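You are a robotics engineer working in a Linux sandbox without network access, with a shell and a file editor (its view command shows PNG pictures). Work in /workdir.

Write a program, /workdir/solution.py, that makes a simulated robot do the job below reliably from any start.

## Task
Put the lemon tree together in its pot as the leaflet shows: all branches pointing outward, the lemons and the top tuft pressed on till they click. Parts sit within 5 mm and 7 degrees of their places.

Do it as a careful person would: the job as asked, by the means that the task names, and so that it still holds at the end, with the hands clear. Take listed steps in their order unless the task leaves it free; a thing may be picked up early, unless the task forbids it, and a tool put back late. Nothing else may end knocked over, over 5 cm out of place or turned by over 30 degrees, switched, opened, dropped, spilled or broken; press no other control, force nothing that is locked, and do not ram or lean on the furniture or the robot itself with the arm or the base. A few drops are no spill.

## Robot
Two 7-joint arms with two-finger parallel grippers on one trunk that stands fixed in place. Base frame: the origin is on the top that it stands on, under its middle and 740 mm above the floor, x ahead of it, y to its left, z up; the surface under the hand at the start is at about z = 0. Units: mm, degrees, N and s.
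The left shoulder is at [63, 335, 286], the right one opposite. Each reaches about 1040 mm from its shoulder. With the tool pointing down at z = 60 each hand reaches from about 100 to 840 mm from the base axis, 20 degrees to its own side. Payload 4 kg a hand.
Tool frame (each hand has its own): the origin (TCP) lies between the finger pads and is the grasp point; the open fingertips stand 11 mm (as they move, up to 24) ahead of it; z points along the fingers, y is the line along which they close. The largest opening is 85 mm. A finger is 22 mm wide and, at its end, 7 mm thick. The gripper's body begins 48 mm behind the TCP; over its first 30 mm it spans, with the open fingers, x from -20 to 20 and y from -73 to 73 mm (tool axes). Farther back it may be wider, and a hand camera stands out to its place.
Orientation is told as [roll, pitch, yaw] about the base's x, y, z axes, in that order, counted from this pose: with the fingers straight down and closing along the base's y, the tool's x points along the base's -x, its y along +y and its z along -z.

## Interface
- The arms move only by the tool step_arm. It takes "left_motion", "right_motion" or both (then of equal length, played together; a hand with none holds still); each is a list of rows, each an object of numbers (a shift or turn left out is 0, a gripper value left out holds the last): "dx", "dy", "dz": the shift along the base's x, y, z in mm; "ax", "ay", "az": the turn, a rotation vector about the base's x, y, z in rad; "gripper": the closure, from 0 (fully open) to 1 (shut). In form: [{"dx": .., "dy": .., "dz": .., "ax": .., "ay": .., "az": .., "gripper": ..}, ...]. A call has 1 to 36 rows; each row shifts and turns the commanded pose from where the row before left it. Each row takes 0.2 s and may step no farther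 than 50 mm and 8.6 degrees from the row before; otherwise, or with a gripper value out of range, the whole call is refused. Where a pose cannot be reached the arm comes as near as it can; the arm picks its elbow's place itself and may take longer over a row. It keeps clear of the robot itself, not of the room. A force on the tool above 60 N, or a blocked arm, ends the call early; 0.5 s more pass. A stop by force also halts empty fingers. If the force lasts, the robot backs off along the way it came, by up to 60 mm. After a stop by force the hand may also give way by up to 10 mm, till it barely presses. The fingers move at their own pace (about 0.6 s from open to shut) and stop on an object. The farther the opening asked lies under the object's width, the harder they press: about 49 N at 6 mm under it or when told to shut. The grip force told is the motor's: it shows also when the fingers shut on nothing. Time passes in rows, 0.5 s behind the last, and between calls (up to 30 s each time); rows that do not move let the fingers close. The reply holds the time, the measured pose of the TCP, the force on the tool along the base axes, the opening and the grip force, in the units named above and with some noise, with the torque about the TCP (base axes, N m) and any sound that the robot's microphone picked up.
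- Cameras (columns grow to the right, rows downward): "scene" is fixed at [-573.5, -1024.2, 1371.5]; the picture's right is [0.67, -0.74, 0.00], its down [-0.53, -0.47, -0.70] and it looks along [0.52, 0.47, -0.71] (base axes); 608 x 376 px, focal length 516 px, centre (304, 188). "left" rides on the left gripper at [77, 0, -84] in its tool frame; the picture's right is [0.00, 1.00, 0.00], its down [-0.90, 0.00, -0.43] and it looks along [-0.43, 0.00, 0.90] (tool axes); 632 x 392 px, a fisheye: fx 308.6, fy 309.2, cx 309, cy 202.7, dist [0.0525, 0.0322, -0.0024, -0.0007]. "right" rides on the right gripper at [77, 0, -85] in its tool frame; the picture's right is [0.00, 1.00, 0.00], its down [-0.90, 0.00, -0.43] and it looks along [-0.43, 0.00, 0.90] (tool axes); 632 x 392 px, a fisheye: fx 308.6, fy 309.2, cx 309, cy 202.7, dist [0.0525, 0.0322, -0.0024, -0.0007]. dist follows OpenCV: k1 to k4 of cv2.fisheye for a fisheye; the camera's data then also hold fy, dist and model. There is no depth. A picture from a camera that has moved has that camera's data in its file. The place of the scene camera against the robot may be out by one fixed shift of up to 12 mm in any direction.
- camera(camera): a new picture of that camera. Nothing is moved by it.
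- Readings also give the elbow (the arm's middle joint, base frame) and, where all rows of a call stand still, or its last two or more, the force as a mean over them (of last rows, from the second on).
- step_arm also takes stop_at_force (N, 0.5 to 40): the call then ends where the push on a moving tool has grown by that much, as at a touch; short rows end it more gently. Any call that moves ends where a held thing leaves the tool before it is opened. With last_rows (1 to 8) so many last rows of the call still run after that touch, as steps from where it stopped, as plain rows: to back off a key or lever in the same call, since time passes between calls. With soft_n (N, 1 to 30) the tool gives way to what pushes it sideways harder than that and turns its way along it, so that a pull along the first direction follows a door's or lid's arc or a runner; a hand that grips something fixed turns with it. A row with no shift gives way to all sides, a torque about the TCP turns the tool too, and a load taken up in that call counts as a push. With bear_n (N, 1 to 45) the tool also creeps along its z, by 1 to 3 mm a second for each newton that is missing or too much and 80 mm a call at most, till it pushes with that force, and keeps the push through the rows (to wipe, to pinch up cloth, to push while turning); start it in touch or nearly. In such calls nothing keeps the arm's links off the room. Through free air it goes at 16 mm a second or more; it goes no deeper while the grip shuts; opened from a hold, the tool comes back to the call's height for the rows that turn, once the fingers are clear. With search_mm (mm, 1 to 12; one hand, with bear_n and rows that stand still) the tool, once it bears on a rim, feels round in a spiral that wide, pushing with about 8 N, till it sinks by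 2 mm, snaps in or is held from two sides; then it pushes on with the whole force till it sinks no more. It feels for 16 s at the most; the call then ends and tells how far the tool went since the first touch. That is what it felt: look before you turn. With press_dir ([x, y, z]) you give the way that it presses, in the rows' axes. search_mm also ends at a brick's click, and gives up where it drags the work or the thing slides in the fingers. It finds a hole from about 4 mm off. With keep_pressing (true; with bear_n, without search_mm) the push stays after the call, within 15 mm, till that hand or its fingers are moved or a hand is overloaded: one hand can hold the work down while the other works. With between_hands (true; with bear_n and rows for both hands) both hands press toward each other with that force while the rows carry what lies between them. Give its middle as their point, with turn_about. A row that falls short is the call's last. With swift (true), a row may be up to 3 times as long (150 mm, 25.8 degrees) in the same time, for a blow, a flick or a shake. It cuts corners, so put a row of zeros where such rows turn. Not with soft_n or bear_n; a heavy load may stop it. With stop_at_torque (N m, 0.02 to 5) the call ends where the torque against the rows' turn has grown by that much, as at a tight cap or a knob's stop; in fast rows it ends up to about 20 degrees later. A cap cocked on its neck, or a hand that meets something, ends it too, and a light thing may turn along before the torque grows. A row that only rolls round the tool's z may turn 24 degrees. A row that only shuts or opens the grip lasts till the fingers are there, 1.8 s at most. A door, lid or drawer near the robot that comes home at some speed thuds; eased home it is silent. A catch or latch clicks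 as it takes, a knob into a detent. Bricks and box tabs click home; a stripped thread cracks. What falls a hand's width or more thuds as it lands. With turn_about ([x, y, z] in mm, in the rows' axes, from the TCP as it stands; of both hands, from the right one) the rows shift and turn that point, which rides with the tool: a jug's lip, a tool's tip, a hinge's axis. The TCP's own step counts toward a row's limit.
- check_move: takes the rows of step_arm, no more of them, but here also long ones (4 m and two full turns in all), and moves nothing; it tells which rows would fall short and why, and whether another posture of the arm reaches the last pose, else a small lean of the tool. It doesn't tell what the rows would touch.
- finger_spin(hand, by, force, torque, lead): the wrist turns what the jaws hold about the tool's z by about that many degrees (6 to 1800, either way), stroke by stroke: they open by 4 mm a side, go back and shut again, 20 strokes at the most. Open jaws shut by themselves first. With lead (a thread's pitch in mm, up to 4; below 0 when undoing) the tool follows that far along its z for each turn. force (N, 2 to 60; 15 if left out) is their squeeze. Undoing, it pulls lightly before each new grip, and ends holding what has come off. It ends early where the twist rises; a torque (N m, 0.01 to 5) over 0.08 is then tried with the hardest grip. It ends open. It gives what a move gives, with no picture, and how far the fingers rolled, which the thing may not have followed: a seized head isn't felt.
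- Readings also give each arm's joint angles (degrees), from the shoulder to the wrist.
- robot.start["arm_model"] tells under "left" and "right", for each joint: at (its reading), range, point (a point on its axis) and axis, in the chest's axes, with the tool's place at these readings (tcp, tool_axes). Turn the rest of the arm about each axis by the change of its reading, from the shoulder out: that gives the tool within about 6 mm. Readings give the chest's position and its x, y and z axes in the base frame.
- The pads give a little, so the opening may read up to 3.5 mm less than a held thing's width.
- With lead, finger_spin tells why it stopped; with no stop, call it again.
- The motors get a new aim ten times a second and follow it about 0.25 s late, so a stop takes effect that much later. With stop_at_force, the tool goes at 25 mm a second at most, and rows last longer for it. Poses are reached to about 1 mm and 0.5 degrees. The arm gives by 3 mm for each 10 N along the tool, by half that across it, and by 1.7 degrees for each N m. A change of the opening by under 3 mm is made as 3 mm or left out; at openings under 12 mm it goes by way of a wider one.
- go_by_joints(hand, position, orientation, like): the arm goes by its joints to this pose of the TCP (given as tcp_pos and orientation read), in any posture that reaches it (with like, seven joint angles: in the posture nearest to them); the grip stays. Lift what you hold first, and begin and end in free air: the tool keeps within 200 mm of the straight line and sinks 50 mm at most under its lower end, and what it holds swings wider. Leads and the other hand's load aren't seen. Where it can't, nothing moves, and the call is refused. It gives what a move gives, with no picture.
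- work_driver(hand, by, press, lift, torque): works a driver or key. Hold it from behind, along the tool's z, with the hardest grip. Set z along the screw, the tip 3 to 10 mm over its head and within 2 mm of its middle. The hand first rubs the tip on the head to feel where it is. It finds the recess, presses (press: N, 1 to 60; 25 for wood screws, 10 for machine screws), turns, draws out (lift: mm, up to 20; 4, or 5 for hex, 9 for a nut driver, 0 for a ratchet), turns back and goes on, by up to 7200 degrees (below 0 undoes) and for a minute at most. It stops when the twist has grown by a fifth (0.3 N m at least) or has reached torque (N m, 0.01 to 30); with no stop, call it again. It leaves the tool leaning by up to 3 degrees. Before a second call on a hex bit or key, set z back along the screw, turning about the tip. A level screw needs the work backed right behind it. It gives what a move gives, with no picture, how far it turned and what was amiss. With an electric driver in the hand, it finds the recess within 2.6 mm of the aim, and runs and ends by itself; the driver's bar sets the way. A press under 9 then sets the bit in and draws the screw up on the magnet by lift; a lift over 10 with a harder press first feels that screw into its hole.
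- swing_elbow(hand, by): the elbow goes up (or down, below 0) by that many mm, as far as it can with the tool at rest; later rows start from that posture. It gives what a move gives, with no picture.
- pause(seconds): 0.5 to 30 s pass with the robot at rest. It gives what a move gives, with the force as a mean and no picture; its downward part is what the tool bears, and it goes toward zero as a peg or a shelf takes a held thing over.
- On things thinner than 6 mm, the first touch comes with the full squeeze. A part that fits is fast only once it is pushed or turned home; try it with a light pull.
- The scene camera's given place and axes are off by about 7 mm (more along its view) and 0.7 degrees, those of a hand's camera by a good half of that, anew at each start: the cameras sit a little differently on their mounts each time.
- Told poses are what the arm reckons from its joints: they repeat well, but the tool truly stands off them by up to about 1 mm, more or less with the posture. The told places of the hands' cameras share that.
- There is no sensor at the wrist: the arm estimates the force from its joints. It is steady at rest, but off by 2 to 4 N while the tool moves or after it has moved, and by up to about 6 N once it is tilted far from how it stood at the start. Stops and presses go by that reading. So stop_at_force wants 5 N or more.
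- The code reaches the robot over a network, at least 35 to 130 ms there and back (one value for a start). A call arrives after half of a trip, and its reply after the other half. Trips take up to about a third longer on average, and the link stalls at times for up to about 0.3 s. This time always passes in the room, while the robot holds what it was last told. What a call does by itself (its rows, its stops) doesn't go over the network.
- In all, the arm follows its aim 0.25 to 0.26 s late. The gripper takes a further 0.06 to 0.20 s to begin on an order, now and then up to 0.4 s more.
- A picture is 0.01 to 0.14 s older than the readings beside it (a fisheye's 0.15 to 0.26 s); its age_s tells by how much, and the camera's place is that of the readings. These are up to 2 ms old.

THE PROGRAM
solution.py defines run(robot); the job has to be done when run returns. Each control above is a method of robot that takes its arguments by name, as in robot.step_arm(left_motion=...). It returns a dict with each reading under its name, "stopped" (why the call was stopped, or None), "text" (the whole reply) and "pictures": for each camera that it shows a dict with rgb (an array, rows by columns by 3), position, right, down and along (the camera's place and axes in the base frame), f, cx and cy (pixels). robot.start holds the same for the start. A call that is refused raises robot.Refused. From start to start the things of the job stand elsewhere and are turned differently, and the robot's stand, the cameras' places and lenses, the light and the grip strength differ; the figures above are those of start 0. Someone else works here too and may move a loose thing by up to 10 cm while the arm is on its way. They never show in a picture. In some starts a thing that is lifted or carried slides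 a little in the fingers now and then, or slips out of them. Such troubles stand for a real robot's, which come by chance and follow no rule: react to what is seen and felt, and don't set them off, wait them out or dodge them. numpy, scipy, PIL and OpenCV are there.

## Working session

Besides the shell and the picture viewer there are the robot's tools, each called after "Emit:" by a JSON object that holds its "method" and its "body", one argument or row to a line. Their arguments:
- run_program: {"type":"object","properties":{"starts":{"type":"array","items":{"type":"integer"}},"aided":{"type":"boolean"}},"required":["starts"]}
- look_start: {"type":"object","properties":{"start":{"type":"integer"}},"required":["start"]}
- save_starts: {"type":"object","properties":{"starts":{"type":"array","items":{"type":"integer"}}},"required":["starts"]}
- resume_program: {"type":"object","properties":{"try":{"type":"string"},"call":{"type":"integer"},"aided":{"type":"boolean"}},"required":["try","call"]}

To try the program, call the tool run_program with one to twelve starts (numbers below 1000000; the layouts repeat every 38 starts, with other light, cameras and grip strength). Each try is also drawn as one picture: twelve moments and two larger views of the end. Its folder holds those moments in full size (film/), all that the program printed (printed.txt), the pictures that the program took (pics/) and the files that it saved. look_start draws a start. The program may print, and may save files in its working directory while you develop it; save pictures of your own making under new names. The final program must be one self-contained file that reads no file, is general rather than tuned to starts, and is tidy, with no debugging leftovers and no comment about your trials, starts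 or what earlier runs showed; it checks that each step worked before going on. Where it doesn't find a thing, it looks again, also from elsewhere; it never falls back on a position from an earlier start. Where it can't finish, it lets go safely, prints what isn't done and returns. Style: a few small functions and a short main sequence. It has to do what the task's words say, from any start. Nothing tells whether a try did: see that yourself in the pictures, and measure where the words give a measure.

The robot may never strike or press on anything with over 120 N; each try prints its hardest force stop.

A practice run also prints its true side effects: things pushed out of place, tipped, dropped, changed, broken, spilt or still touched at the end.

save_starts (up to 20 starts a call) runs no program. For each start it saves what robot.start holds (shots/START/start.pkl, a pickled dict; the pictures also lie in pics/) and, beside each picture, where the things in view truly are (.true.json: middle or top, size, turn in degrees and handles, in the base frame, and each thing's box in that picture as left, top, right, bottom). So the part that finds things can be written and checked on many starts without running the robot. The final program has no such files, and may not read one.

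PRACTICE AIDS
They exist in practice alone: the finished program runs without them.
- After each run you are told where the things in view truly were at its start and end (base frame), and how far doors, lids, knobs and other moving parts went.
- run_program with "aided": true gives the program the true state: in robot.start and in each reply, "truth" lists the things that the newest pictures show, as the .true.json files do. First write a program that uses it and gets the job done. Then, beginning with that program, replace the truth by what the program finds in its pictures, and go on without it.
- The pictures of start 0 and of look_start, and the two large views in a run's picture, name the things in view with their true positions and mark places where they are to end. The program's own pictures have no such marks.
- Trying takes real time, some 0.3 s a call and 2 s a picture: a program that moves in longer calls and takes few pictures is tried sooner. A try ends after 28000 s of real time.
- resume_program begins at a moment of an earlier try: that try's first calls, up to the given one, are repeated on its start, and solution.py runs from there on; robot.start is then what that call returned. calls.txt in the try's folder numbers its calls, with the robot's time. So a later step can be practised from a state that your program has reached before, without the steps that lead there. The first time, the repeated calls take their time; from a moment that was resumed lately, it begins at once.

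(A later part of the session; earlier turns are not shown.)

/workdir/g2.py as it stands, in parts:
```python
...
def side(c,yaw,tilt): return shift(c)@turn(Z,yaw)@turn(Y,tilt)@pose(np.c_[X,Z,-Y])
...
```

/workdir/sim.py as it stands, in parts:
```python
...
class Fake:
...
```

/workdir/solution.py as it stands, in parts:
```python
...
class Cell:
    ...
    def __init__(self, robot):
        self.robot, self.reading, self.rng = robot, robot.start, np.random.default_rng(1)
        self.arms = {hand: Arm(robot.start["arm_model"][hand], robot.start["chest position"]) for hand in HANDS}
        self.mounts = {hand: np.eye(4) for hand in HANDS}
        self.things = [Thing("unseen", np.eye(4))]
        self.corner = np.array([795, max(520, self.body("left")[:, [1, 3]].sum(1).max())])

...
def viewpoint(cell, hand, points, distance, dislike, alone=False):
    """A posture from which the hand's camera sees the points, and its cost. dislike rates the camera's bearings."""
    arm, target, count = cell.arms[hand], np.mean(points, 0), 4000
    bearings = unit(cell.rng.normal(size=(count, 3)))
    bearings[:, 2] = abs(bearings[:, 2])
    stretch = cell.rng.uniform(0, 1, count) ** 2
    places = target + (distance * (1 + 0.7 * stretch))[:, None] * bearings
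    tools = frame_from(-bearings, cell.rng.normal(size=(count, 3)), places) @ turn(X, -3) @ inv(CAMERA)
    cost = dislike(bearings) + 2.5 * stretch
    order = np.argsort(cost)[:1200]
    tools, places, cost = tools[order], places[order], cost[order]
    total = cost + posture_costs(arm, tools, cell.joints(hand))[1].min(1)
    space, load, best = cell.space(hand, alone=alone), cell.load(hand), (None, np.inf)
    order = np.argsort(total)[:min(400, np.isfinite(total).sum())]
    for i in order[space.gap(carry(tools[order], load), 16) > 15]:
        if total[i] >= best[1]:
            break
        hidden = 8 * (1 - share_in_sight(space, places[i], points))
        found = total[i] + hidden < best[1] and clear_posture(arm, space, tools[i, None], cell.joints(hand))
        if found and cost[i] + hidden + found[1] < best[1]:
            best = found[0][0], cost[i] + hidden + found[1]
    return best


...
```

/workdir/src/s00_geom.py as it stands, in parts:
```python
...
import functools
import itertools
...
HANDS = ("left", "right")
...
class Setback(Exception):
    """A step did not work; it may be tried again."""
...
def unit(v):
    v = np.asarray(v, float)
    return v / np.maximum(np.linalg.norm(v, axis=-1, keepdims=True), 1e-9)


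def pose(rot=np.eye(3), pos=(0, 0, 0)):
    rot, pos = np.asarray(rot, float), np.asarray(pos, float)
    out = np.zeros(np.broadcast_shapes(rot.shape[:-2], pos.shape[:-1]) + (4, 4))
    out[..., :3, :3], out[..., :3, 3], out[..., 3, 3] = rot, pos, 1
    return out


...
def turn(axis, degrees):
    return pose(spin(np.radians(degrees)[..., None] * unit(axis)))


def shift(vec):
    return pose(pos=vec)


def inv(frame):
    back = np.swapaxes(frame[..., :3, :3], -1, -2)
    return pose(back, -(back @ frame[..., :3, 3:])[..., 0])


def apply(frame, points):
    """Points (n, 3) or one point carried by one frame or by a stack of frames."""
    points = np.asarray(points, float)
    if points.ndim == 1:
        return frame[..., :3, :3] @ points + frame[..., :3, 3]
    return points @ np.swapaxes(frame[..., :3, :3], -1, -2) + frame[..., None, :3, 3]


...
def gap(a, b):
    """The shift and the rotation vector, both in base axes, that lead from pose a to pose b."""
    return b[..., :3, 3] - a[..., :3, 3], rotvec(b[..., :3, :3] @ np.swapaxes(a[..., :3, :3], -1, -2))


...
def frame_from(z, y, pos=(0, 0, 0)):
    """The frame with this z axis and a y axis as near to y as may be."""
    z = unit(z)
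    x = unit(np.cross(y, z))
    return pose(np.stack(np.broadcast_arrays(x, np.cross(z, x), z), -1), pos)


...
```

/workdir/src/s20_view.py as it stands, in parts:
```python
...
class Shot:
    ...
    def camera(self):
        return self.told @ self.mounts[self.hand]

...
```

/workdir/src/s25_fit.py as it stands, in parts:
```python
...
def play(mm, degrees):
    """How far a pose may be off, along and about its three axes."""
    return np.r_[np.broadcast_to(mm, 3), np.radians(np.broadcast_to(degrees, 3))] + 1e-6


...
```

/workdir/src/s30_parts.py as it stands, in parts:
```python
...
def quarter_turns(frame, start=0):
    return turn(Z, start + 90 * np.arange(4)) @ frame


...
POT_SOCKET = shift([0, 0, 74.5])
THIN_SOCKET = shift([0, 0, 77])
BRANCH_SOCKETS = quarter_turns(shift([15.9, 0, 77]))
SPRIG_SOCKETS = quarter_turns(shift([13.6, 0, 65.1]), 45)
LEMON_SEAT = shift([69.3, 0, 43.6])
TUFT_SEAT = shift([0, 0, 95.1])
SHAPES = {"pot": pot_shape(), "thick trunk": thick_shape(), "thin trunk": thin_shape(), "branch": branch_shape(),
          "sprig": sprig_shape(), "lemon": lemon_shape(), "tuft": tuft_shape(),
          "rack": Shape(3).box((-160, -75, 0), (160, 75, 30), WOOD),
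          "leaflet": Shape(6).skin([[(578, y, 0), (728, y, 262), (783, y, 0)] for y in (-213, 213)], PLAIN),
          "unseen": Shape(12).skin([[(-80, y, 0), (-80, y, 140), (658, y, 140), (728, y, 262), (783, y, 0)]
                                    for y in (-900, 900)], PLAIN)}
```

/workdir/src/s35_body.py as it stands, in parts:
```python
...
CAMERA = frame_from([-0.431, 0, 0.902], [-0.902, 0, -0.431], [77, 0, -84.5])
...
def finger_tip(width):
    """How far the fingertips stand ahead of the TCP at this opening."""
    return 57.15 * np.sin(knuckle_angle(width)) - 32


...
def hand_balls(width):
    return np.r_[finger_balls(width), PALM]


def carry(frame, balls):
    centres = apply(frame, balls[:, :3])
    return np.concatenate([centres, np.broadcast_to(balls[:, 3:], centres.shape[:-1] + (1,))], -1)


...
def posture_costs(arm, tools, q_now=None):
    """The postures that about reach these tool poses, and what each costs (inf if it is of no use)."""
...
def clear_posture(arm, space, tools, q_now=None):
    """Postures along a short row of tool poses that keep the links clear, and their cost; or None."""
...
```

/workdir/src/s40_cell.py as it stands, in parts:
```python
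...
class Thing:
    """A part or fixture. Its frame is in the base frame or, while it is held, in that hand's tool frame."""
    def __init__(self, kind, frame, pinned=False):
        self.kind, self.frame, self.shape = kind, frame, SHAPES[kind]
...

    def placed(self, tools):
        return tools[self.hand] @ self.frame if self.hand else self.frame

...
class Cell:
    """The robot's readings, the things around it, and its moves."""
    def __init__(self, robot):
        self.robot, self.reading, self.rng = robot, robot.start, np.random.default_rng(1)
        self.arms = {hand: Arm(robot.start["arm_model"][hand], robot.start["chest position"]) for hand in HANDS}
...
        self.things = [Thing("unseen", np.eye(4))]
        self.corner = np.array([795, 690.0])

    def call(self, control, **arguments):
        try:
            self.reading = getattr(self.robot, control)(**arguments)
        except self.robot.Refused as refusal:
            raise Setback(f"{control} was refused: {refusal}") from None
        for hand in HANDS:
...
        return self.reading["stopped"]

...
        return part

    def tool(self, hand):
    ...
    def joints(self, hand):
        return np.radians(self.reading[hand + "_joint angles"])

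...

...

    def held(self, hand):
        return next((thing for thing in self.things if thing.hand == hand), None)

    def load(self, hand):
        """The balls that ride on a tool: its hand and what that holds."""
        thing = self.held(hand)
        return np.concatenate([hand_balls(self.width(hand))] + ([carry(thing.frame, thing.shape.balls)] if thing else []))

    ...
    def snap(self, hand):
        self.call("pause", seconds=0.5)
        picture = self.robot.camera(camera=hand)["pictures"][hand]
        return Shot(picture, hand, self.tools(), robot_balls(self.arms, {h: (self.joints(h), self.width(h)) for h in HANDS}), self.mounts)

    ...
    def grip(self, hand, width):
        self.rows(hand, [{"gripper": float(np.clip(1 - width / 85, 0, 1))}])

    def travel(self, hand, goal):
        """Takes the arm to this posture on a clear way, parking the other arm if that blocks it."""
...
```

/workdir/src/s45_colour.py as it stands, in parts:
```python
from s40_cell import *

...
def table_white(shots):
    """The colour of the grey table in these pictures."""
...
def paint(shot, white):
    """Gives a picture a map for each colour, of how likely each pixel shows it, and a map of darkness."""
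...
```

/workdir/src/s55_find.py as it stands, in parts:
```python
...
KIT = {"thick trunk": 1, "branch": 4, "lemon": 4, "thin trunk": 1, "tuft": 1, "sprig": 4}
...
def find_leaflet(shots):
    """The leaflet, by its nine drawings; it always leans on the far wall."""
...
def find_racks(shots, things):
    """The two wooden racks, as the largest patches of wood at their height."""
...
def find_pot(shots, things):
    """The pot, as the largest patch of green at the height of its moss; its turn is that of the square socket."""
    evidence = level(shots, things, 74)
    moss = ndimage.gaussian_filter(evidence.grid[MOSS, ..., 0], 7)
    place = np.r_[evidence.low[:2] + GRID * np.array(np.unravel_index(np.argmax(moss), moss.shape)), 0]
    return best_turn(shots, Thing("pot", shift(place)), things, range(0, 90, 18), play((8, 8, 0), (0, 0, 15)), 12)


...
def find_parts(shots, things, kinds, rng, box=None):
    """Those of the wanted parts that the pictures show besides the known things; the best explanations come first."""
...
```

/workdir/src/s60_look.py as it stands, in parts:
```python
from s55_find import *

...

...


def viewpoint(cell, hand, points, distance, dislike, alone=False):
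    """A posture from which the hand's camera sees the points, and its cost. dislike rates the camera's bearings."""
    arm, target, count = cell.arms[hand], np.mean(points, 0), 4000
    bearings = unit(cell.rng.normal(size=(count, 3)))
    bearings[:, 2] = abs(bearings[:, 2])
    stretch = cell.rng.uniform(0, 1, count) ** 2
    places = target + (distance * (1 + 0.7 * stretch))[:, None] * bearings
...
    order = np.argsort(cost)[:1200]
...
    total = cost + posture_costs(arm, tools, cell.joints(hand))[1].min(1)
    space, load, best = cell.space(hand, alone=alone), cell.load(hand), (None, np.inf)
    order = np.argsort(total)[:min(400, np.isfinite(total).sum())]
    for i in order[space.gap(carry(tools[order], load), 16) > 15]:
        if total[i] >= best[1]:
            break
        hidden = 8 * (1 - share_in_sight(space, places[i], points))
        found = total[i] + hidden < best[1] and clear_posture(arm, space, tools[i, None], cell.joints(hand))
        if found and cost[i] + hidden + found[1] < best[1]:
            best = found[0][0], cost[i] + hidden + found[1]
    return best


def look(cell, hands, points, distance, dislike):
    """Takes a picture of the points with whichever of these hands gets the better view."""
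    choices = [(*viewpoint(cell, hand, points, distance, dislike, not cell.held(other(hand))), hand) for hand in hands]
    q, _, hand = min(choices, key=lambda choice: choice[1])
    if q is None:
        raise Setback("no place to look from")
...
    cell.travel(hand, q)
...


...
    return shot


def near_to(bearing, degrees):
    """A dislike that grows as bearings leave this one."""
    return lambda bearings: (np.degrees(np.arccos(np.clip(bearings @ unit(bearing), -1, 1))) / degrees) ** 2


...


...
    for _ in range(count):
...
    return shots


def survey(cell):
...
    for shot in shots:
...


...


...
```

```bash
cd /workdir && python3 - <<'E'
p='src/s60_look.py'; t=open(p).read()
t=t.replace("from s40_cell import *","from s55_find import *")
t=t.replace('''def viewpoint(''','''def share_in_frame(cameras, points):
    """For each camera pose, the share of the points that lie in the picture above the fingers."""
    local = apply(inv(cameras), points)
    across, down = np.degrees(np.arctan2(local[..., :2], local[..., 2:])).transpose(2, 0, 1)
    return ((abs(across) < 47) & (down > -30) & (down < np.where(abs(across) < 15, 25, 7))).mean(-1)


def viewpoint(''')
old=t[t.index("    tools = frame_from(-bearings"):t.index("    total = cost +")]
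new='''    cameras = frame_from(-bearings, cell.rng.normal(size=(count, 3)), places) @ turn(X, -6)
    cost = dislike(bearings) + 2.5 * stretch + 6 * (1 - share_in_frame(cameras, points))
    order = np.argsort(cost)[:1200]
    tools, places, cost = cameras[order] @ inv(CAMERA), places[order], cost[order]
'''
t=t.replace(old,new)
t=t.replace('''    cell.travel(hand, q)
    return cell.snap(hand)
''','''    if not cell.held(hand) and cell.width(hand) < 80:
        cell.grip(hand, 85)
    cell.travel(hand, q)
    return take(cell, hand)


def take(cell, hand):
    shot = cell.snap(hand)
    paint(shot, cell.whites[hand] if hand in cell.whites else table_white([shot]))
    return shot
''')
t=t[:t.index('def survey')]+'''def across_from(shots, target, rise=50):
    """A dislike of bearings near those of earlier pictures, and of those far from this many degrees of rise."""
    earlier = unit([shot.camera[:3, 3] - target for shot in shots]).reshape(-1, 3)
    return lambda bearings: (4 * ((bearings @ earlier.T) ** 4).max(1, initial=0)
                             + ((np.degrees(np.arcsin(bearings[:, 2])) - rise) / 18) ** 2)


def look_around(cell, points, distance, count, shots=(), hands=HANDS):
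    """So many more pictures of the points, each from another side."""
    shots = list(shots)
    for _ in range(count):
        shots.append(look(cell, hands, points, distance, across_from(shots, points.mean(0))))
    return shots


def survey(cell):
    """Pictures of the whole table from above; the leaflet is found first, as it tells where the table stands."""
    shots = [look(cell, ["left"], np.array([[650, y - 170, 170.0], [650, y + 170, 170]]), 340, near_to((-1, -lean, 1), 10))
             for y, lean in ((230, 0), (430, 0.3))]
    leaflet = find_leaflet(shots)
    cell.corner[1] = leaflet.frame[1, 3] + 620
    for row, aside in enumerate((200, -40, -280, -520, -750)):
        y = leaflet.frame[1, 3] + aside
        for x, lean in ((560, -0.3), (350, 0), (130, 0.3))[::-1 if row % 2 else 1]:
            target = np.array([[x + 150 * lean, y * 0.93, 150.0]])
            shots.append(look(cell, ["left" if y > 0 else "right"], target, 250, near_to((lean, -y / 2500, 1), 10)))
    cell.whites = {hand: table_white([shot for shot in shots if shot.hand == hand]) for hand in HANDS}
    for shot in shots:
        paint(shot, cell.whites[shot.hand])
    return shots, leaflet


def calibrate(cell, shots):
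    """Finds how the cameras really sit on the hands, from the things that stand at known heights."""
    fixed = [thing for thing in cell.things if thing.kind in ("pot", "rack") or thing.pinned]
    for reach in (6, 3):
        fit(shots, dict.fromkeys(fixed, play((4, 4, 0), (0, 0, 4))), cell.things, reach, mount=play((3, 3, 5), 0.3))


def unseen_kinds(cell):
    return [kind for kind, count in KIT.items() for _ in range(count - len(cell.all(kind)))]


def get_to_know(cell):
    """Finds the fixtures and the parts, and calibrates the cameras."""
    shots, leaflet = survey(cell)
    things = [leaflet] + find_racks(shots, [leaflet])
    things.append(find_pot(shots, things))
    things += find_parts(shots, things, ["lemon"] * 4, cell.rng)
    cell.things += things
    socket = apply(things[3].frame @ POT_SOCKET, [[0, 0, 70.0]])
    for hand in HANDS:
        shots += look_around(cell, socket, 150, 3, hands=[hand])
    cell.things = things
    calibrate(cell, shots)
    for _ in range(2):
        if unseen_kinds(cell):
            cell.things += find_parts(shots, cell.things, unseen_kinds(cell), cell.rng)
    return shots
'''
open(p,'w').write(t)

p='src/s40_cell.py'; t=open(p).read()
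t=t.replace("self.mounts = {hand: np.eye(4) for hand in HANDS}","self.mounts, self.whites = {hand: np.eye(4) for hand in HANDS}, {}")
t=t.replace('''    def held(self''','''    def all(self, kind):
        return [thing for thing in self.things if thing.kind == kind]

    def held(self''')
t=t.replace('''        return self.reading["stopped"]
''','''        for hand in HANDS:
            if self.held(hand) and self.width(hand) < 3:
                part = self.let_go(hand)
                part.lost = True
                raise Setback(f"the {part.kind} slipped out")
        return self.reading["stopped"]

    def let_go(self, hand):
        part = self.held(hand)
        part.frame, part.hand = part.placed(self.tools()), None
        return part
''')
t=t.replace("self.hand, self.pinned, self.seated = None, pinned, False","self.hand, self.pinned, self.seated, self.lost = None, pinned, False, False")
open(p,'w').write(t)
E
cat > src/s65_plan.py <<'E'
from s60_look import *


# ---------------------------------------------------------------- planning a grasp and a placing

# Where a part may be held: middle, axis, width and cost.
HOLDS = {"thick trunk": [((0, 0, 66.5), Z, 47.5, 0), ((0, 0, 26), Z, 20, 0.5)],
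         "thin trunk": [((0, 0, 54.7), Z, 41.6, 0), ((0, 0, 80), Z, 12.2, 1), ((0, 0, 14), Z, 15.3, 1)],
         "branch": [((x, 0, 34), X, 11.2, abs(x - 24) / 20) for x in (16, 24, 34, 44)],
         "sprig": [((14, 0, 41.1), (0.88, 0, 0.47), 10.1, 0.4), ((21, 0, 44.2), (0.93, 0, 0.37), 10.1, 0),
                   ((29, 0, 47.1), (0.95, 0, 0.32), 10.1, 0.3)],
         "lemon": [((0, 0, 29), Z, 44.6, 0)],
         "tuft": [((0, 0, 16), Z, 15.8, 0)]}
OPENING = 16
PEG_DEPTH = 22
ANY_TURN = turn(Z, np.arange(0, 360, 30))
# What takes a part, the part's frames there, and how deep it goes in.
SEATS = {"thick trunk": ("pot", quarter_turns(POT_SOCKET), 33.5),
         "branch": ("thick trunk", BRANCH_SOCKETS @ shift(-PEG_DEPTH * Z), PEG_DEPTH),
         "lemon": ("branch", LEMON_SEAT @ ANY_TURN, 12.8),
         "thin trunk": ("thick trunk", quarter_turns(THIN_SOCKET), 22),
         "tuft": ("thin trunk", TUFT_SEAT @ ANY_TURN, 14),
         "sprig": ("thin trunk", SPRIG_SOCKETS @ shift(-PEG_DEPTH * Z), PEG_DEPTH)}
HOVER = 11
Goal = collections.namedtuple("Goal", "owner frame cost")
Pick = collections.namedtuple("Pick", "cost part hand grasp width posture")


@functools.cache
def grasps(kind):
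    """Tool poses in a part's frame that hold it and touch it nowhere else, with their widths and costs."""
    surface, angles, rows = cKDTree(SHAPES[kind].points), np.arange(0, 360, 15), []
    roll, pitch = (v.ravel() for v in np.meshgrid(angles, angles))
    for (middle, axis, width, cost), (bite, shallow) in itertools.product(HOLDS[kind], ((15, 0), (8, 1))):
        frames = frame_from(axis, Y, middle) @ turn(Z, roll) @ turn(Y, pitch) @ shift((bite - finger_tip(width)) * Z)
        good = np.ones(len(frames), bool)
        for opening, back, need in ((3, 0, -0.5), (OPENING, 0, 3), (OPENING, 14, 3), (OPENING, 28, 3)):
            balls = carry(frames[good] @ shift(-back * Z), hand_balls(width + opening))
            good[good] = (surface.query(balls[..., :3], distance_upper_bound=25)[0] - balls[..., 3]).min(-1) > need
        skew = np.sin(np.radians(roll)) ** 2 * (kind in ("branch", "sprig"))
        rows.append((frames[good], np.full(good.sum(), width), (cost + shallow + 1.5 * skew)[good]))
    return [np.concatenate(column) for column in zip(*rows)]


def seats(cell, kind):
    """The free places for this kind of part on the tree."""
    host, frames, _ = SEATS[kind]
    taken = [part.frame[:3, 3] for part in cell.all(kind) if part.seated]
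    return [Goal(owner, frame, 0) for owner in cell.all(host) if owner.seated or host == "pot" for frame in frames
            if all(np.linalg.norm((owner.frame @ frame)[:3, 3] - place) > 10 for place in taken)]


def goal_pose(goal):
    return goal.owner.frame @ goal.frame if goal.owner else goal.frame


def pick_path(tool):
    """The tool's poses for a pick: waiting above, backed off, gripping, lifted."""
    backed = tool @ shift(-30 * Z)
    return np.stack([shift(30 * Z) @ backed, backed, tool, shift(55 * Z) @ tool], -3)


def place_path(kind, goal, grasp):
    """The tool's poses for a placing: waiting, hovering, letting go, backed off, away."""
    frame = goal_pose(goal)
    if goal.owner:
        hover = frame @ shift((SEATS[kind][2] + HOVER) * Z)
        waiting = hover @ shift((28, 0, 12) if kind == "sprig" else (0, 0, 30))
    else:
        hover, waiting = shift(20 * Z) @ frame, shift(55 * Z) @ frame
    backed = frame @ grasp @ shift(-30 * Z)
    away = shift(15 * Z) @ backed @ shift(-25 * Z)
    return np.stack([waiting @ grasp, hover @ grasp, frame @ grasp, backed, away], -3)


def path_gap(space, path, width):
    """The least gap around the opened hand along a path."""
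    halves = pose(path[1:, :3, :3], (path[1:, :3, 3] + path[:-1, :3, 3]) / 2)
    return space.gap(carry(np.r_[path, halves], hand_balls(width + OPENING)), 10).min()


def crowding(gaps, need=2.5):
    return np.where(gaps > need, 12 / np.maximum(gaps, 1) - 1.2, np.inf)


def rough_costs(cell, hand, tools):
    """What the best posture for each tool pose costs, with a dislike of a hand that lies flat."""
    flat = np.maximum(0, tools[:, 2, 2] + 1) ** 2 * 4
    return np.concatenate([posture_costs(cell.arms[hand], part)[1].min(1) for part in np.array_split(tools, len(tools) // 1000 + 1)]) + flat


def best_placing(cell, space, hand, kind, grasp, width, goals, need=2.5):
    """The cost, the goal and the postures of the best placing of a part held like this; None if there is none."""
    tools = np.array([goal_pose(goal) for goal in goals]) @ grasp
    rough, best = rough_costs(cell, hand, tools) + [goal.cost for goal in goals], None
    for i in np.argsort(rough)[:min(12, np.isfinite(rough).sum())]:
        if best and best[0] <= rough[i]:
            break
        path = place_path(kind, goals[i], grasp)
        cost = rough[i] + crowding(path_gap(space, path, width), need)
        found = cost < (best[0] if best else np.inf) and clear_posture(cell.arms[hand], space, path, cell.joints(hand))
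        if found:
            best = cost, goals[i], found[0][0]
    return best


def best_pick(cell, part, goals, need=2.5):
    """The best way for either hand to pick a part up so that it can then put it at one of the goals; or None."""
    frames, widths, costs = grasps(part.kind)
    space, tools, best = cell.space("left", [part], alone=True), part.frame @ frames, None
    costs = np.where(tools[:, 2, 2] < 0.1, costs, np.inf)
    for width in np.unique(widths):
        rows = np.isfinite(costs) & (widths == width)
        costs[rows] += crowding(space.gap(carry(tools[rows], hand_balls(width + OPENING)), 10), need)
    usable = np.flatnonzero(np.isfinite(costs))
    if not len(usable):
        return None
    targets, choices = np.array([goal_pose(goal) for goal in goals]), []
    for hand in HANDS:
        picking = costs[usable] + rough_costs(cell, hand, tools[usable])
        order = np.argsort(picking)[:min(np.isfinite(picking).sum(), max(60, 6000 // len(goals)))]
        if len(order):
            placing = rough_costs(cell, hand, (targets @ frames[usable[order], None]).reshape(-1, 4, 4))
            placing = (placing.reshape(len(order), -1) + [goal.cost for goal in goals]).min(1)
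            choices += [(a + b, a, usable[i], hand) for a, b, i in zip(picking[order], placing, order) if np.isfinite(b)]
    for bound, cost, i, hand in sorted(choices)[:150]:
        if best and best.cost <= bound + 0.3:
            break
        path = pick_path(tools[i])
        found = path_gap(space, path, widths[i]) > need and clear_posture(cell.arms[hand], space, path, cell.joints(hand))
        placing = found and best_placing(cell, space, hand, part.kind, frames[i], widths[i], goals, need)
        if placing and (not best or cost + placing[0] < best.cost):
            best = Pick(cost + placing[0], part, hand, frames[i], widths[i], found[0][0])
    return best
E
sed -i 's/^import functools/import collections\nimport functools/' src/s00_geom.py
cat > t11.py <<'E'
from t5 import *
import s65_plan as P, sim
from s65_plan import *
for kind in KIT:
    t0=time.process_time(); print(kind,len(grasps(kind)[0]),round(time.process_time()-t0,1),end='; ')
print()
for k in map(int,sys.argv[1:]):
    cell=Cell(sim.Fake(k,P)); cell.things=[Thing(*r) for r in pickle.load(open(f'tmp/det{k}.pkl','rb'))]; cell.corner[1]=cell.things[0].frame[1,3]+620
    out=[]; t0=time.process_time()
    for kind,n in KIT.items():
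        for _ in range(n):
            goals=seats(cell,kind); loose=[p for p in cell.all(kind) if not p.seated]
            picks=[best_pick(cell,p,goals) for p in loose]; ok=[p for p in picks if p]
            if ok:
                b=min(ok,key=lambda p:p.cost); g=best_placing(cell,cell.space('left',[b.part],True),b.hand,kind,b.grasp,b.width,goals)[1]; part=b.part
                tilt=lambda T:round(np.degrees(np.arccos(-T[2,2])))
                out.append(f'{kind[:4]} {b.hand[0]}{b.cost:.0f}/{tilt(part.frame@b.grasp)}/{tilt(goal_pose(g)@b.grasp)}')
            else: part,g=loose[0],goals[0]; out.append(f'{kind[:4]} NONE{part.middle().round()}')
            part.frame,part.seated=goal_pose(g),True
    print(k,round(time.process_time()-t0),'s',', '.join(out))
E
export OMP_NUM_THREADS=1 OPENBLAS_NUM_THREADS=1; (python3 t11.py 1 2 3 4 6 7 & python3 t11.py 9 11 13 18 19 15; wait)
```

```text
thick trunk 1704 1.1; branch 1703 2.4; lemon 1152 0.5; thin trunk 2048 1.6; tuft 920 0.5; sprig 1582 1.5; 
1 27 s thic r5/12/90, bran r0/8/0, bran r1/13/15, bran l1/13/15, bran l1/13/15, lemo r0/0/0, lemo l0/0/0, lemo r0/15/15, lemo r0/30/30, thin NONE[191. -96.  21.], tuft r2/30/30, spri r1/32/16, spri r1/17/16, spri l1/29/8, spri r3/37/17
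thick trunk 1704 1.1; branch 1703 2.5; lemon 1152 0.5; thin trunk 2048 1.6; tuft 920 0.5; sprig 1582 1.5; 
9 22 s thic r3/5/75, bran l1/13/15, bran l1/20/21, bran l1/31/30, bran l1/31/30, lemo l0/0/0, lemo r0/15/15, lemo l0/15/15, lemo r0/30/30, thin r4/61/30, tuft r2/30/30, spri r1/32/16, spri l1/32/16, spri l1/11/8, spri NONE[ 141. -181.   19.]
11 30 s thic l4/23/75, bran r0/9/0, bran r0/26/33, bran r1/12/15, bran r1/13/15, lemo r0/0/0, lemo r0/0/0, lemo r0/0/0, lemo r0/15/15, thin l5/62/30, tuft r2/30/30, spri r1/32/16, spri r1/7/8, spri r1/32/16, spri NONE[  70. -536.   32.]/workdir/t11.py:16: RuntimeWarning: invalid value encountered in arccos
  tilt=lambda T:round(np.degrees(np.arccos(-T[2,2])))
Traceback (most recent call last):
  File "/workdir/t11.py", line 17, in <module>
    out.append(f'{kind[:4]} {b.hand[0]}{b.cost:.0f}/{tilt(part.frame@b.grasp)}/{tilt(goal_pose(g)@b.grasp)}')
                                                                                ~~~~^^^^^^^^^^^^^^^^^^^^^^
  File "/workdir/t11.py", line 16, in <lambda>
    tilt=lambda T:round(np.degrees(np.arccos(-T[2,2])))
                  ~~~~~^^^^^^^^^^^^^^^^^^^^^^^^^^^^^^^^
ValueError: cannot convert float NaN to integer
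/workdir/t11.py:16: RuntimeWarning: invalid value encountered in arccos
  tilt=lambda T:round(np.degrees(np.arccos(-T[2,2])))
Traceback (most recent call last):
  File "/workdir/t11.py", line 17, in <module>
    out.append(f'{kind[:4]} {b.hand[0]}{b.cost:.0f}/{tilt(part.frame@b.grasp)}/{tilt(goal_pose(g)@b.grasp)}')
                                                                                ~~~~^^^^^^^^^^^^^^^^^^^^^^
  File "/workdir/t11.py", line 16, in <lambda>
    tilt=lambda T:round(np.degrees(np.arccos(-T[2,2])))
                  ~~~~~^^^^^^^^^^^^^^^^^^^^^^^^^^^^^^^^
ValueError: cannot convert float NaN to integer
```

```bash
cd /workdir && wc -l src/*.py && cat src/s00_geom.py src/s10_kin.py src/s15_shape.py
```

```text
   91 src/s00_geom.py
   74 src/s10_kin.py
  136 src/s15_shape.py
   64 src/s20_view.py
  143 src/s25_fit.py
   87 src/s30_parts.py
  190 src/s35_body.py
  135 src/s40_cell.py
   38 src/s45_colour.py
  205 src/s55_find.py
  126 src/s60_look.py
  134 src/s65_plan.py
 1423 total
import collections
import functools
import itertools

import cv2
import numpy as np
from scipy import ndimage
from scipy.sparse import csgraph
from scipy.spatial import cKDTree
from scipy.spatial.transform import Rotation

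HANDS = ("left", "right")
X, Y, Z = np.eye(3)
DOWN = np.diag([-1.0, 1.0, -1.0])


class Setback(Exception):
    """A step did not work; it may be tried again."""


# ---------------------------------------------------------------- poses (4 x 4, mm)

def unit(v):
    v = np.asarray(v, float)
    return v / np.maximum(np.linalg.norm(v, axis=-1, keepdims=True), 1e-9)


def pose(rot=np.eye(3), pos=(0, 0, 0)):
    rot, pos = np.asarray(rot, float), np.asarray(pos, float)
    out = np.zeros(np.broadcast_shapes(rot.shape[:-2], pos.shape[:-1]) + (4, 4))
    out[..., :3, :3], out[..., :3, 3], out[..., 3, 3] = rot, pos, 1
    return out


def spin(vec):
    """Rotation matrices of rotation vectors."""
    vec = np.asarray(vec, float)
    return Rotation.from_rotvec(vec.reshape(-1, 3)).as_matrix().reshape(vec.shape[:-1] + (3, 3))


def turn(axis, degrees):
    return pose(spin(np.radians(degrees)[..., None] * unit(axis)))


def shift(vec):
    return pose(pos=vec)


def inv(frame):
    back = np.swapaxes(frame[..., :3, :3], -1, -2)
    return pose(back, -(back @ frame[..., :3, 3:])[..., 0])


def apply(frame, points):
    """Points (n, 3) or one point carried by one frame or by a stack of frames."""
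    points = np.asarray(points, float)
    if points.ndim == 1:
        return frame[..., :3, :3] @ points + frame[..., :3, 3]
    return points @ np.swapaxes(frame[..., :3, :3], -1, -2) + frame[..., None, :3, 3]


def rotvec(rot):
    return Rotation.from_matrix(rot.reshape(-1, 3, 3)).as_rotvec().reshape(rot.shape[:-2] + (3,))


def gap(a, b):
    """The shift and the rotation vector, both in base axes, that lead from pose a to pose b."""
    return b[..., :3, 3] - a[..., :3, 3], rotvec(b[..., :3, :3] @ np.swapaxes(a[..., :3, :3], -1, -2))


def apart(a, b):
    """How far two poses differ, in mm and degrees."""
    step, twist = gap(a, b)
    return np.linalg.norm(step, axis=-1), np.degrees(np.linalg.norm(twist, axis=-1))


def between(a, b, shares):
    step, twist = gap(a, b)
    shares = np.asarray(shares, float)[..., None]
    return pose(spin(shares * twist) @ a[:3, :3], a[:3, 3] + shares * step)


def frame_from(z, y, pos=(0, 0, 0)):
    """The frame with this z axis and a y axis as near to y as may be."""
    z = unit(z)
    x = unit(np.cross(y, z))
    return pose(np.stack(np.broadcast_arrays(x, np.cross(z, x), z), -1), pos)


def wrap(angle, period=2 * np.pi):
    return (angle + period / 2) % period - period / 2
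from s00_geom import *


# ---------------------------------------------------------------- arm kinematics

def euler_zyz(rot, sign):
    """Angles a, b, c with rot = Rz(a) Ry(b) Rz(c), where b has the given sign."""
    return (np.arctan2(sign * rot[..., 1, 2], sign * rot[..., 0, 2]),
            sign * np.arccos(np.clip(rot[..., 2, 2], -1, 1)),
            np.arctan2(sign * rot[..., 2, 1], -sign * rot[..., 2, 0]))


class Arm:
    """Forward and inverse kinematics of one arm; joint angles are in rad."""

    def __init__(self, model, chest):
        self.limits = np.radians(model["range"])
        self.points, self.axes, back = [], [], shift(chest)
        for point, axis, at in zip(np.array(model["point"]), unit(model["axis"]), model["at"]):
            self.points.append(apply(back, point))
            self.axes.append(back[:3, :3] @ axis)
            back = back @ shift(point) @ turn(axis, -at) @ shift(-point)
        self.tool = back @ frame_from(model["tool_axes"][2], model["tool_axes"][1], model["tcp"])
        self.points, self.axes = np.array(self.points), np.array(self.axes)
        self.signs = np.sign(self.axes.sum(1))
        self.shoulder = np.r_[self.points[0, :2], self.points[1, 2]]
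        self.upper, self.fore, self.hand = np.diff(np.r_[self.points[[1, 3, 5], 2], self.tool[2, 3]])

    def chain(self, q):
        """Joint points, joint axes and the tool's pose."""
        rot, pos, points, axes = np.eye(3), np.zeros(q.shape[:-1] + (3,)), [], []
        for i, (point, axis) in enumerate(zip(self.points, self.axes)):
            cross = np.cross(np.eye(3), axis)
            angle = q[..., i, None, None]
            points.append(rot @ point + pos)
            rot = rot @ (np.eye(3) + np.sin(angle) * cross + (1 - np.cos(angle)) * (cross @ cross))
            axes.append(rot @ axis)
            pos = points[-1] - rot @ point
        return np.stack(points, -2), np.stack(axes, -2), pose(rot, pos) @ self.tool

    def polish(self, q, target, rounds=3):
        """The postures next to q that reach the targets, and how far they stay off."""
        for _ in range(rounds):
            points, axes, tool = self.chain(q)
            step, twist = gap(tool, target)
            jac = np.concatenate([np.cross(axes, tool[..., None, :3, 3] - points) / 300, axes], -1)
            miss = np.concatenate([step / 300, twist], -1)[..., None]
            q = q + (jac @ np.linalg.solve(np.swapaxes(jac, -1, -2) @ jac + 1e-4 * np.eye(6), miss))[..., 0]
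        mm, degrees = apart(self.chain(q)[2], target)
        return q, mm + degrees

    def postures(self, targets, swivels=np.arange(-90, 91, 15)):
        """For n tool poses, (n, m, 7) postures that about reach them; NaN where none does."""
        reach = (targets[:, :3, 3] - self.hand * targets[:, :3, 2] - self.shoulder)[:, None]
        length = np.linalg.norm(reach, axis=-1)
        with np.errstate(invalid="ignore"):
            bend = np.arccos((length ** 2 - self.upper ** 2 - self.fore ** 2) / (2 * self.upper * self.fore))
        rise = np.nan_to_num(np.arctan2(self.fore * np.sin(bend), self.upper + self.fore * np.cos(bend)))
        along = unit(reach)
        side = unit(np.cross(Z, along))
        angle = np.radians(swivels)[None, :, None]
        hinge = np.cos(angle) * side + np.sin(angle) * np.cross(along, side)
        limb = np.cos(rise)[..., None] * along + np.sin(rise)[..., None] * np.cross(along, hinge)
        upper = frame_from(limb, hinge)[..., :3, :3]
        fore = upper @ spin(np.nan_to_num(bend)[..., None] * Y)
        wrist = np.swapaxes(fore, -1, -2) @ (targets[:, None, :3, :3] @ self.tool[:3, :3].T)
        found = [np.stack(np.broadcast_arrays(*euler_zyz(upper, a), bend, *euler_zyz(wrist, b)), -1)
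                 for a in (1, -1) for b in (1, -1)]
        return np.concatenate(found, 1) * self.signs

    def margin(self, q):
        """Degrees left to the nearest joint limit."""
        room = np.minimum(q - self.limits[:, 0], self.limits[:, 1] - q).min(-1)
        return np.nan_to_num(np.degrees(room), nan=-99)
from s10_kin import *


# ---------------------------------------------------------------- shapes

BARK, LEAF, PEEL, WOOD, MOSS, DARK, PLAIN = range(7)


def ring(radius, sides=24):
    angle = np.arange(sides) * 2 * np.pi / sides
    return radius * np.c_[np.cos(angle), np.sin(angle), np.zeros(sides)]


def square(width, depth=None):
    return np.array([[1, 1, 0], [-1, 1, 0], [-1, -1, 0], [1, -1, 0]]) * [width / 2, (depth or width) / 2, 0]


def spread(a, b, spacing):
    """Evenly spaced points on the segments from a to b, and the segment that each lies on."""
    counts = np.maximum(1, np.ceil(np.linalg.norm(b - a, axis=1) / spacing)).astype(int)
    index = np.repeat(np.arange(len(a)), counts)
    share = (np.arange(len(index)) - np.repeat(np.cumsum(counts) - counts, counts) + 0.5) / counts[index]
    return a[index] + share[:, None] * (b - a)[index], index, share, counts[index]


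def thin_out(points, spacing):
    """Indices of one point for each cell of this size."""
    cells = np.floor(points / spacing).astype(np.int64) @ [1 << 40, 1 << 20, 1]
    return np.unique(cells, return_index=True)[1]


def cover(grid, spacing):
    """Points all over a grid of quadrangles."""
    a, b, c, d = (v.reshape(-1, 3) for v in (grid[:-1, :-1], grid[1:, :-1], grid[:-1, 1:], grid[1:, 1:]))
    left, i, share, _ = spread(a, b, spacing * 0.7)
    points = spread(left, c[i] + share[:, None] * (d - c)[i], spacing * 0.7)[0]
    return points[thin_out(points, spacing)]


def scattered(points, count):
    """So many of the points, as far from each other as may be."""
    chosen, dist = [], np.linalg.norm(points - points.mean(0), axis=1)
    for _ in range(count):
        chosen.append(points[np.argmax(dist)])
        dist = np.minimum(dist, np.linalg.norm(points - chosen[-1], axis=1))
    return np.array(chosen)


class Shape:
    """A rigid form: coloured surface points, and edge samples that show where their two faces part."""

    def __init__(self, grain=1.5):
        self.grain, self.cores, self.halo = grain, {}, []
        self.points, self.colours = np.zeros((0, 3)), np.zeros(0, int)
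        self.edges, self.edge_colours = np.zeros((0, 5, 3)), np.zeros(0, int)

    def balls(self):
        centres = self.points[thin_out(self.points, 6)]
        return np.c_[centres, np.full(len(centres), 2.5)]

    def probes(self):
        """Points well inside the form and just outside it, with their colours and weights."""
        main, halo = min(self.cores), np.concatenate(self.halo)
        halo = halo[cKDTree(self.points).query(halo)[0] > 6]
        groups = [(scattered(np.concatenate(core), 20), colour, 1 / len(self.cores)) for colour, core in self.cores.items()]
        groups.append((scattered(halo, 20), main, -0.5))
        points, colours, weights = zip(*groups)
        return np.concatenate(points), np.repeat(colours, 20), np.repeat(weights, 20) / 20

    def add_edges(self, a, b, out, face1, face2, colour):
        a, b, out, face1, face2 = (v.reshape(-1, 3) for v in np.broadcast_arrays(a, b, out, face1, face2))
        place, i, _, counts = spread(a, b, 1.7 * self.grain)
        rows = np.stack([place, (b - a)[i] / counts[:, None], out[i], face1[i], face2[i]], 1)
        self.edges = np.concatenate([self.edges, rows])
        self.edge_colours = np.r_[self.edge_colours, np.full(len(rows), colour)]

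    def add_surface(self, grid, colour):
        points = cover(grid, self.grain)
        self.points, self.colours = np.r_[self.points, points], np.r_[self.colours, np.full(len(points), colour)]

    def skin(self, rings, colour):
        """A closed body through a row of rings, which run anticlockwise about its length."""
        rings = np.array(rings, float)
        centres = rings.mean(1, keepdims=True)
        if colour in (BARK, PEEL):
            self.cores.setdefault(colour, []).append(cover(0.55 * rings + 0.45 * centres, 3))
            self.halo.append(cover(rings + 9 * unit(rings - centres), 5))
        rings = np.concatenate([rings[:1] * 0.01 + centres[:1] * 0.99, rings, rings[-1:] * 0.01 + centres[-1:] * 0.99])
        ahead = np.roll(rings, -1, 1)
        self.add_surface(np.concatenate([rings, rings[:, :1]], 1), colour)
        if colour != PLAIN:
            faces = unit(np.cross(ahead[1:] - rings[:-1], rings[1:] - ahead[:-1]))
            beside = np.roll(faces, 1, 1)[1:-1]
            self.add_edges(rings[1:-2], rings[2:-1], faces[1:-1] + beside, faces[1:-1], beside, colour)
            self.add_edges(rings[1:-1], ahead[1:-1], faces[:-1] + faces[1:], faces[:-1], faces[1:], colour)
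        return self

    def lathe(self, profile, colour, at=(0, 0, 0), sides=24):
        return self.skin([ring(radius, sides) + z * Z + at for z, radius in profile], colour)

    def box(self, low, high, colour):
        low, high = np.array(low, float), np.array(high, float)
        base = square(*(high - low)[:2]) + (low + high) / 2 * [1, 1, 0]
        return self.skin([base + low[2] * Z, base + high[2] * Z], colour)

    def tenon(self, width, length, chamfer):
        return self.skin([square(width - 2 * chamfer) - length * Z, square(width) - (length - 2 * chamfer) * Z,
                          square(width)], BARK)

    def stem(self, path):
        """A round stem through rows of x, z and radius."""
        centres = np.array([[x, 0, z] for x, z, _ in path], float)
        frames = frame_from(np.gradient(centres, axis=0), Y, centres)
        return self.skin([apply(frame, ring(row[2], 16)) for frame, row in zip(frames, path)], BARK)

    def mark(self, outline, dark_inside=True):
        """The border between a dark and a light patch on a level face."""
        ahead = np.roll(outline, -1, 0)
        out = np.cross(ahead - outline, Z) * (1 if dark_inside else -1)
        self.add_edges(outline, ahead, out, Z, -Z, DARK)
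        return self

    def leaf(self, base, tip, width, arch, roll=0.0, cup=0.0):
        """A pointed leaf, arched along its midrib and cupped across it."""
        base, tip = np.array(base, float), np.array(tip, float)
        side, up = (frame_from(tip - base, np.cross(Z, tip - base)) @ turn(Z, roll))[:3, [1, 0]].T * [[1], [-1]]
        t, across = np.linspace(0, 1, 13)[:, None, None], np.linspace(-1, 1, 5)[None, :, None]
        half = width / 2 * np.sin(np.pi * t ** 0.85) ** 0.8
        grid = base + t * (tip - base) + 4 * t * (1 - t) * arch * up + half * (across * side + cup * abs(across) * up)
        self.add_surface(grid, LEAF)
        self.cores.setdefault(LEAF, []).append(grid[2:10, 2])
        for rim, sign in ((grid[:, 0], -1), (grid[:, -1], 1)):
            self.add_edges(rim[1:-1], rim[2:], sign * side, up, -up, LEAF)
        return self
```

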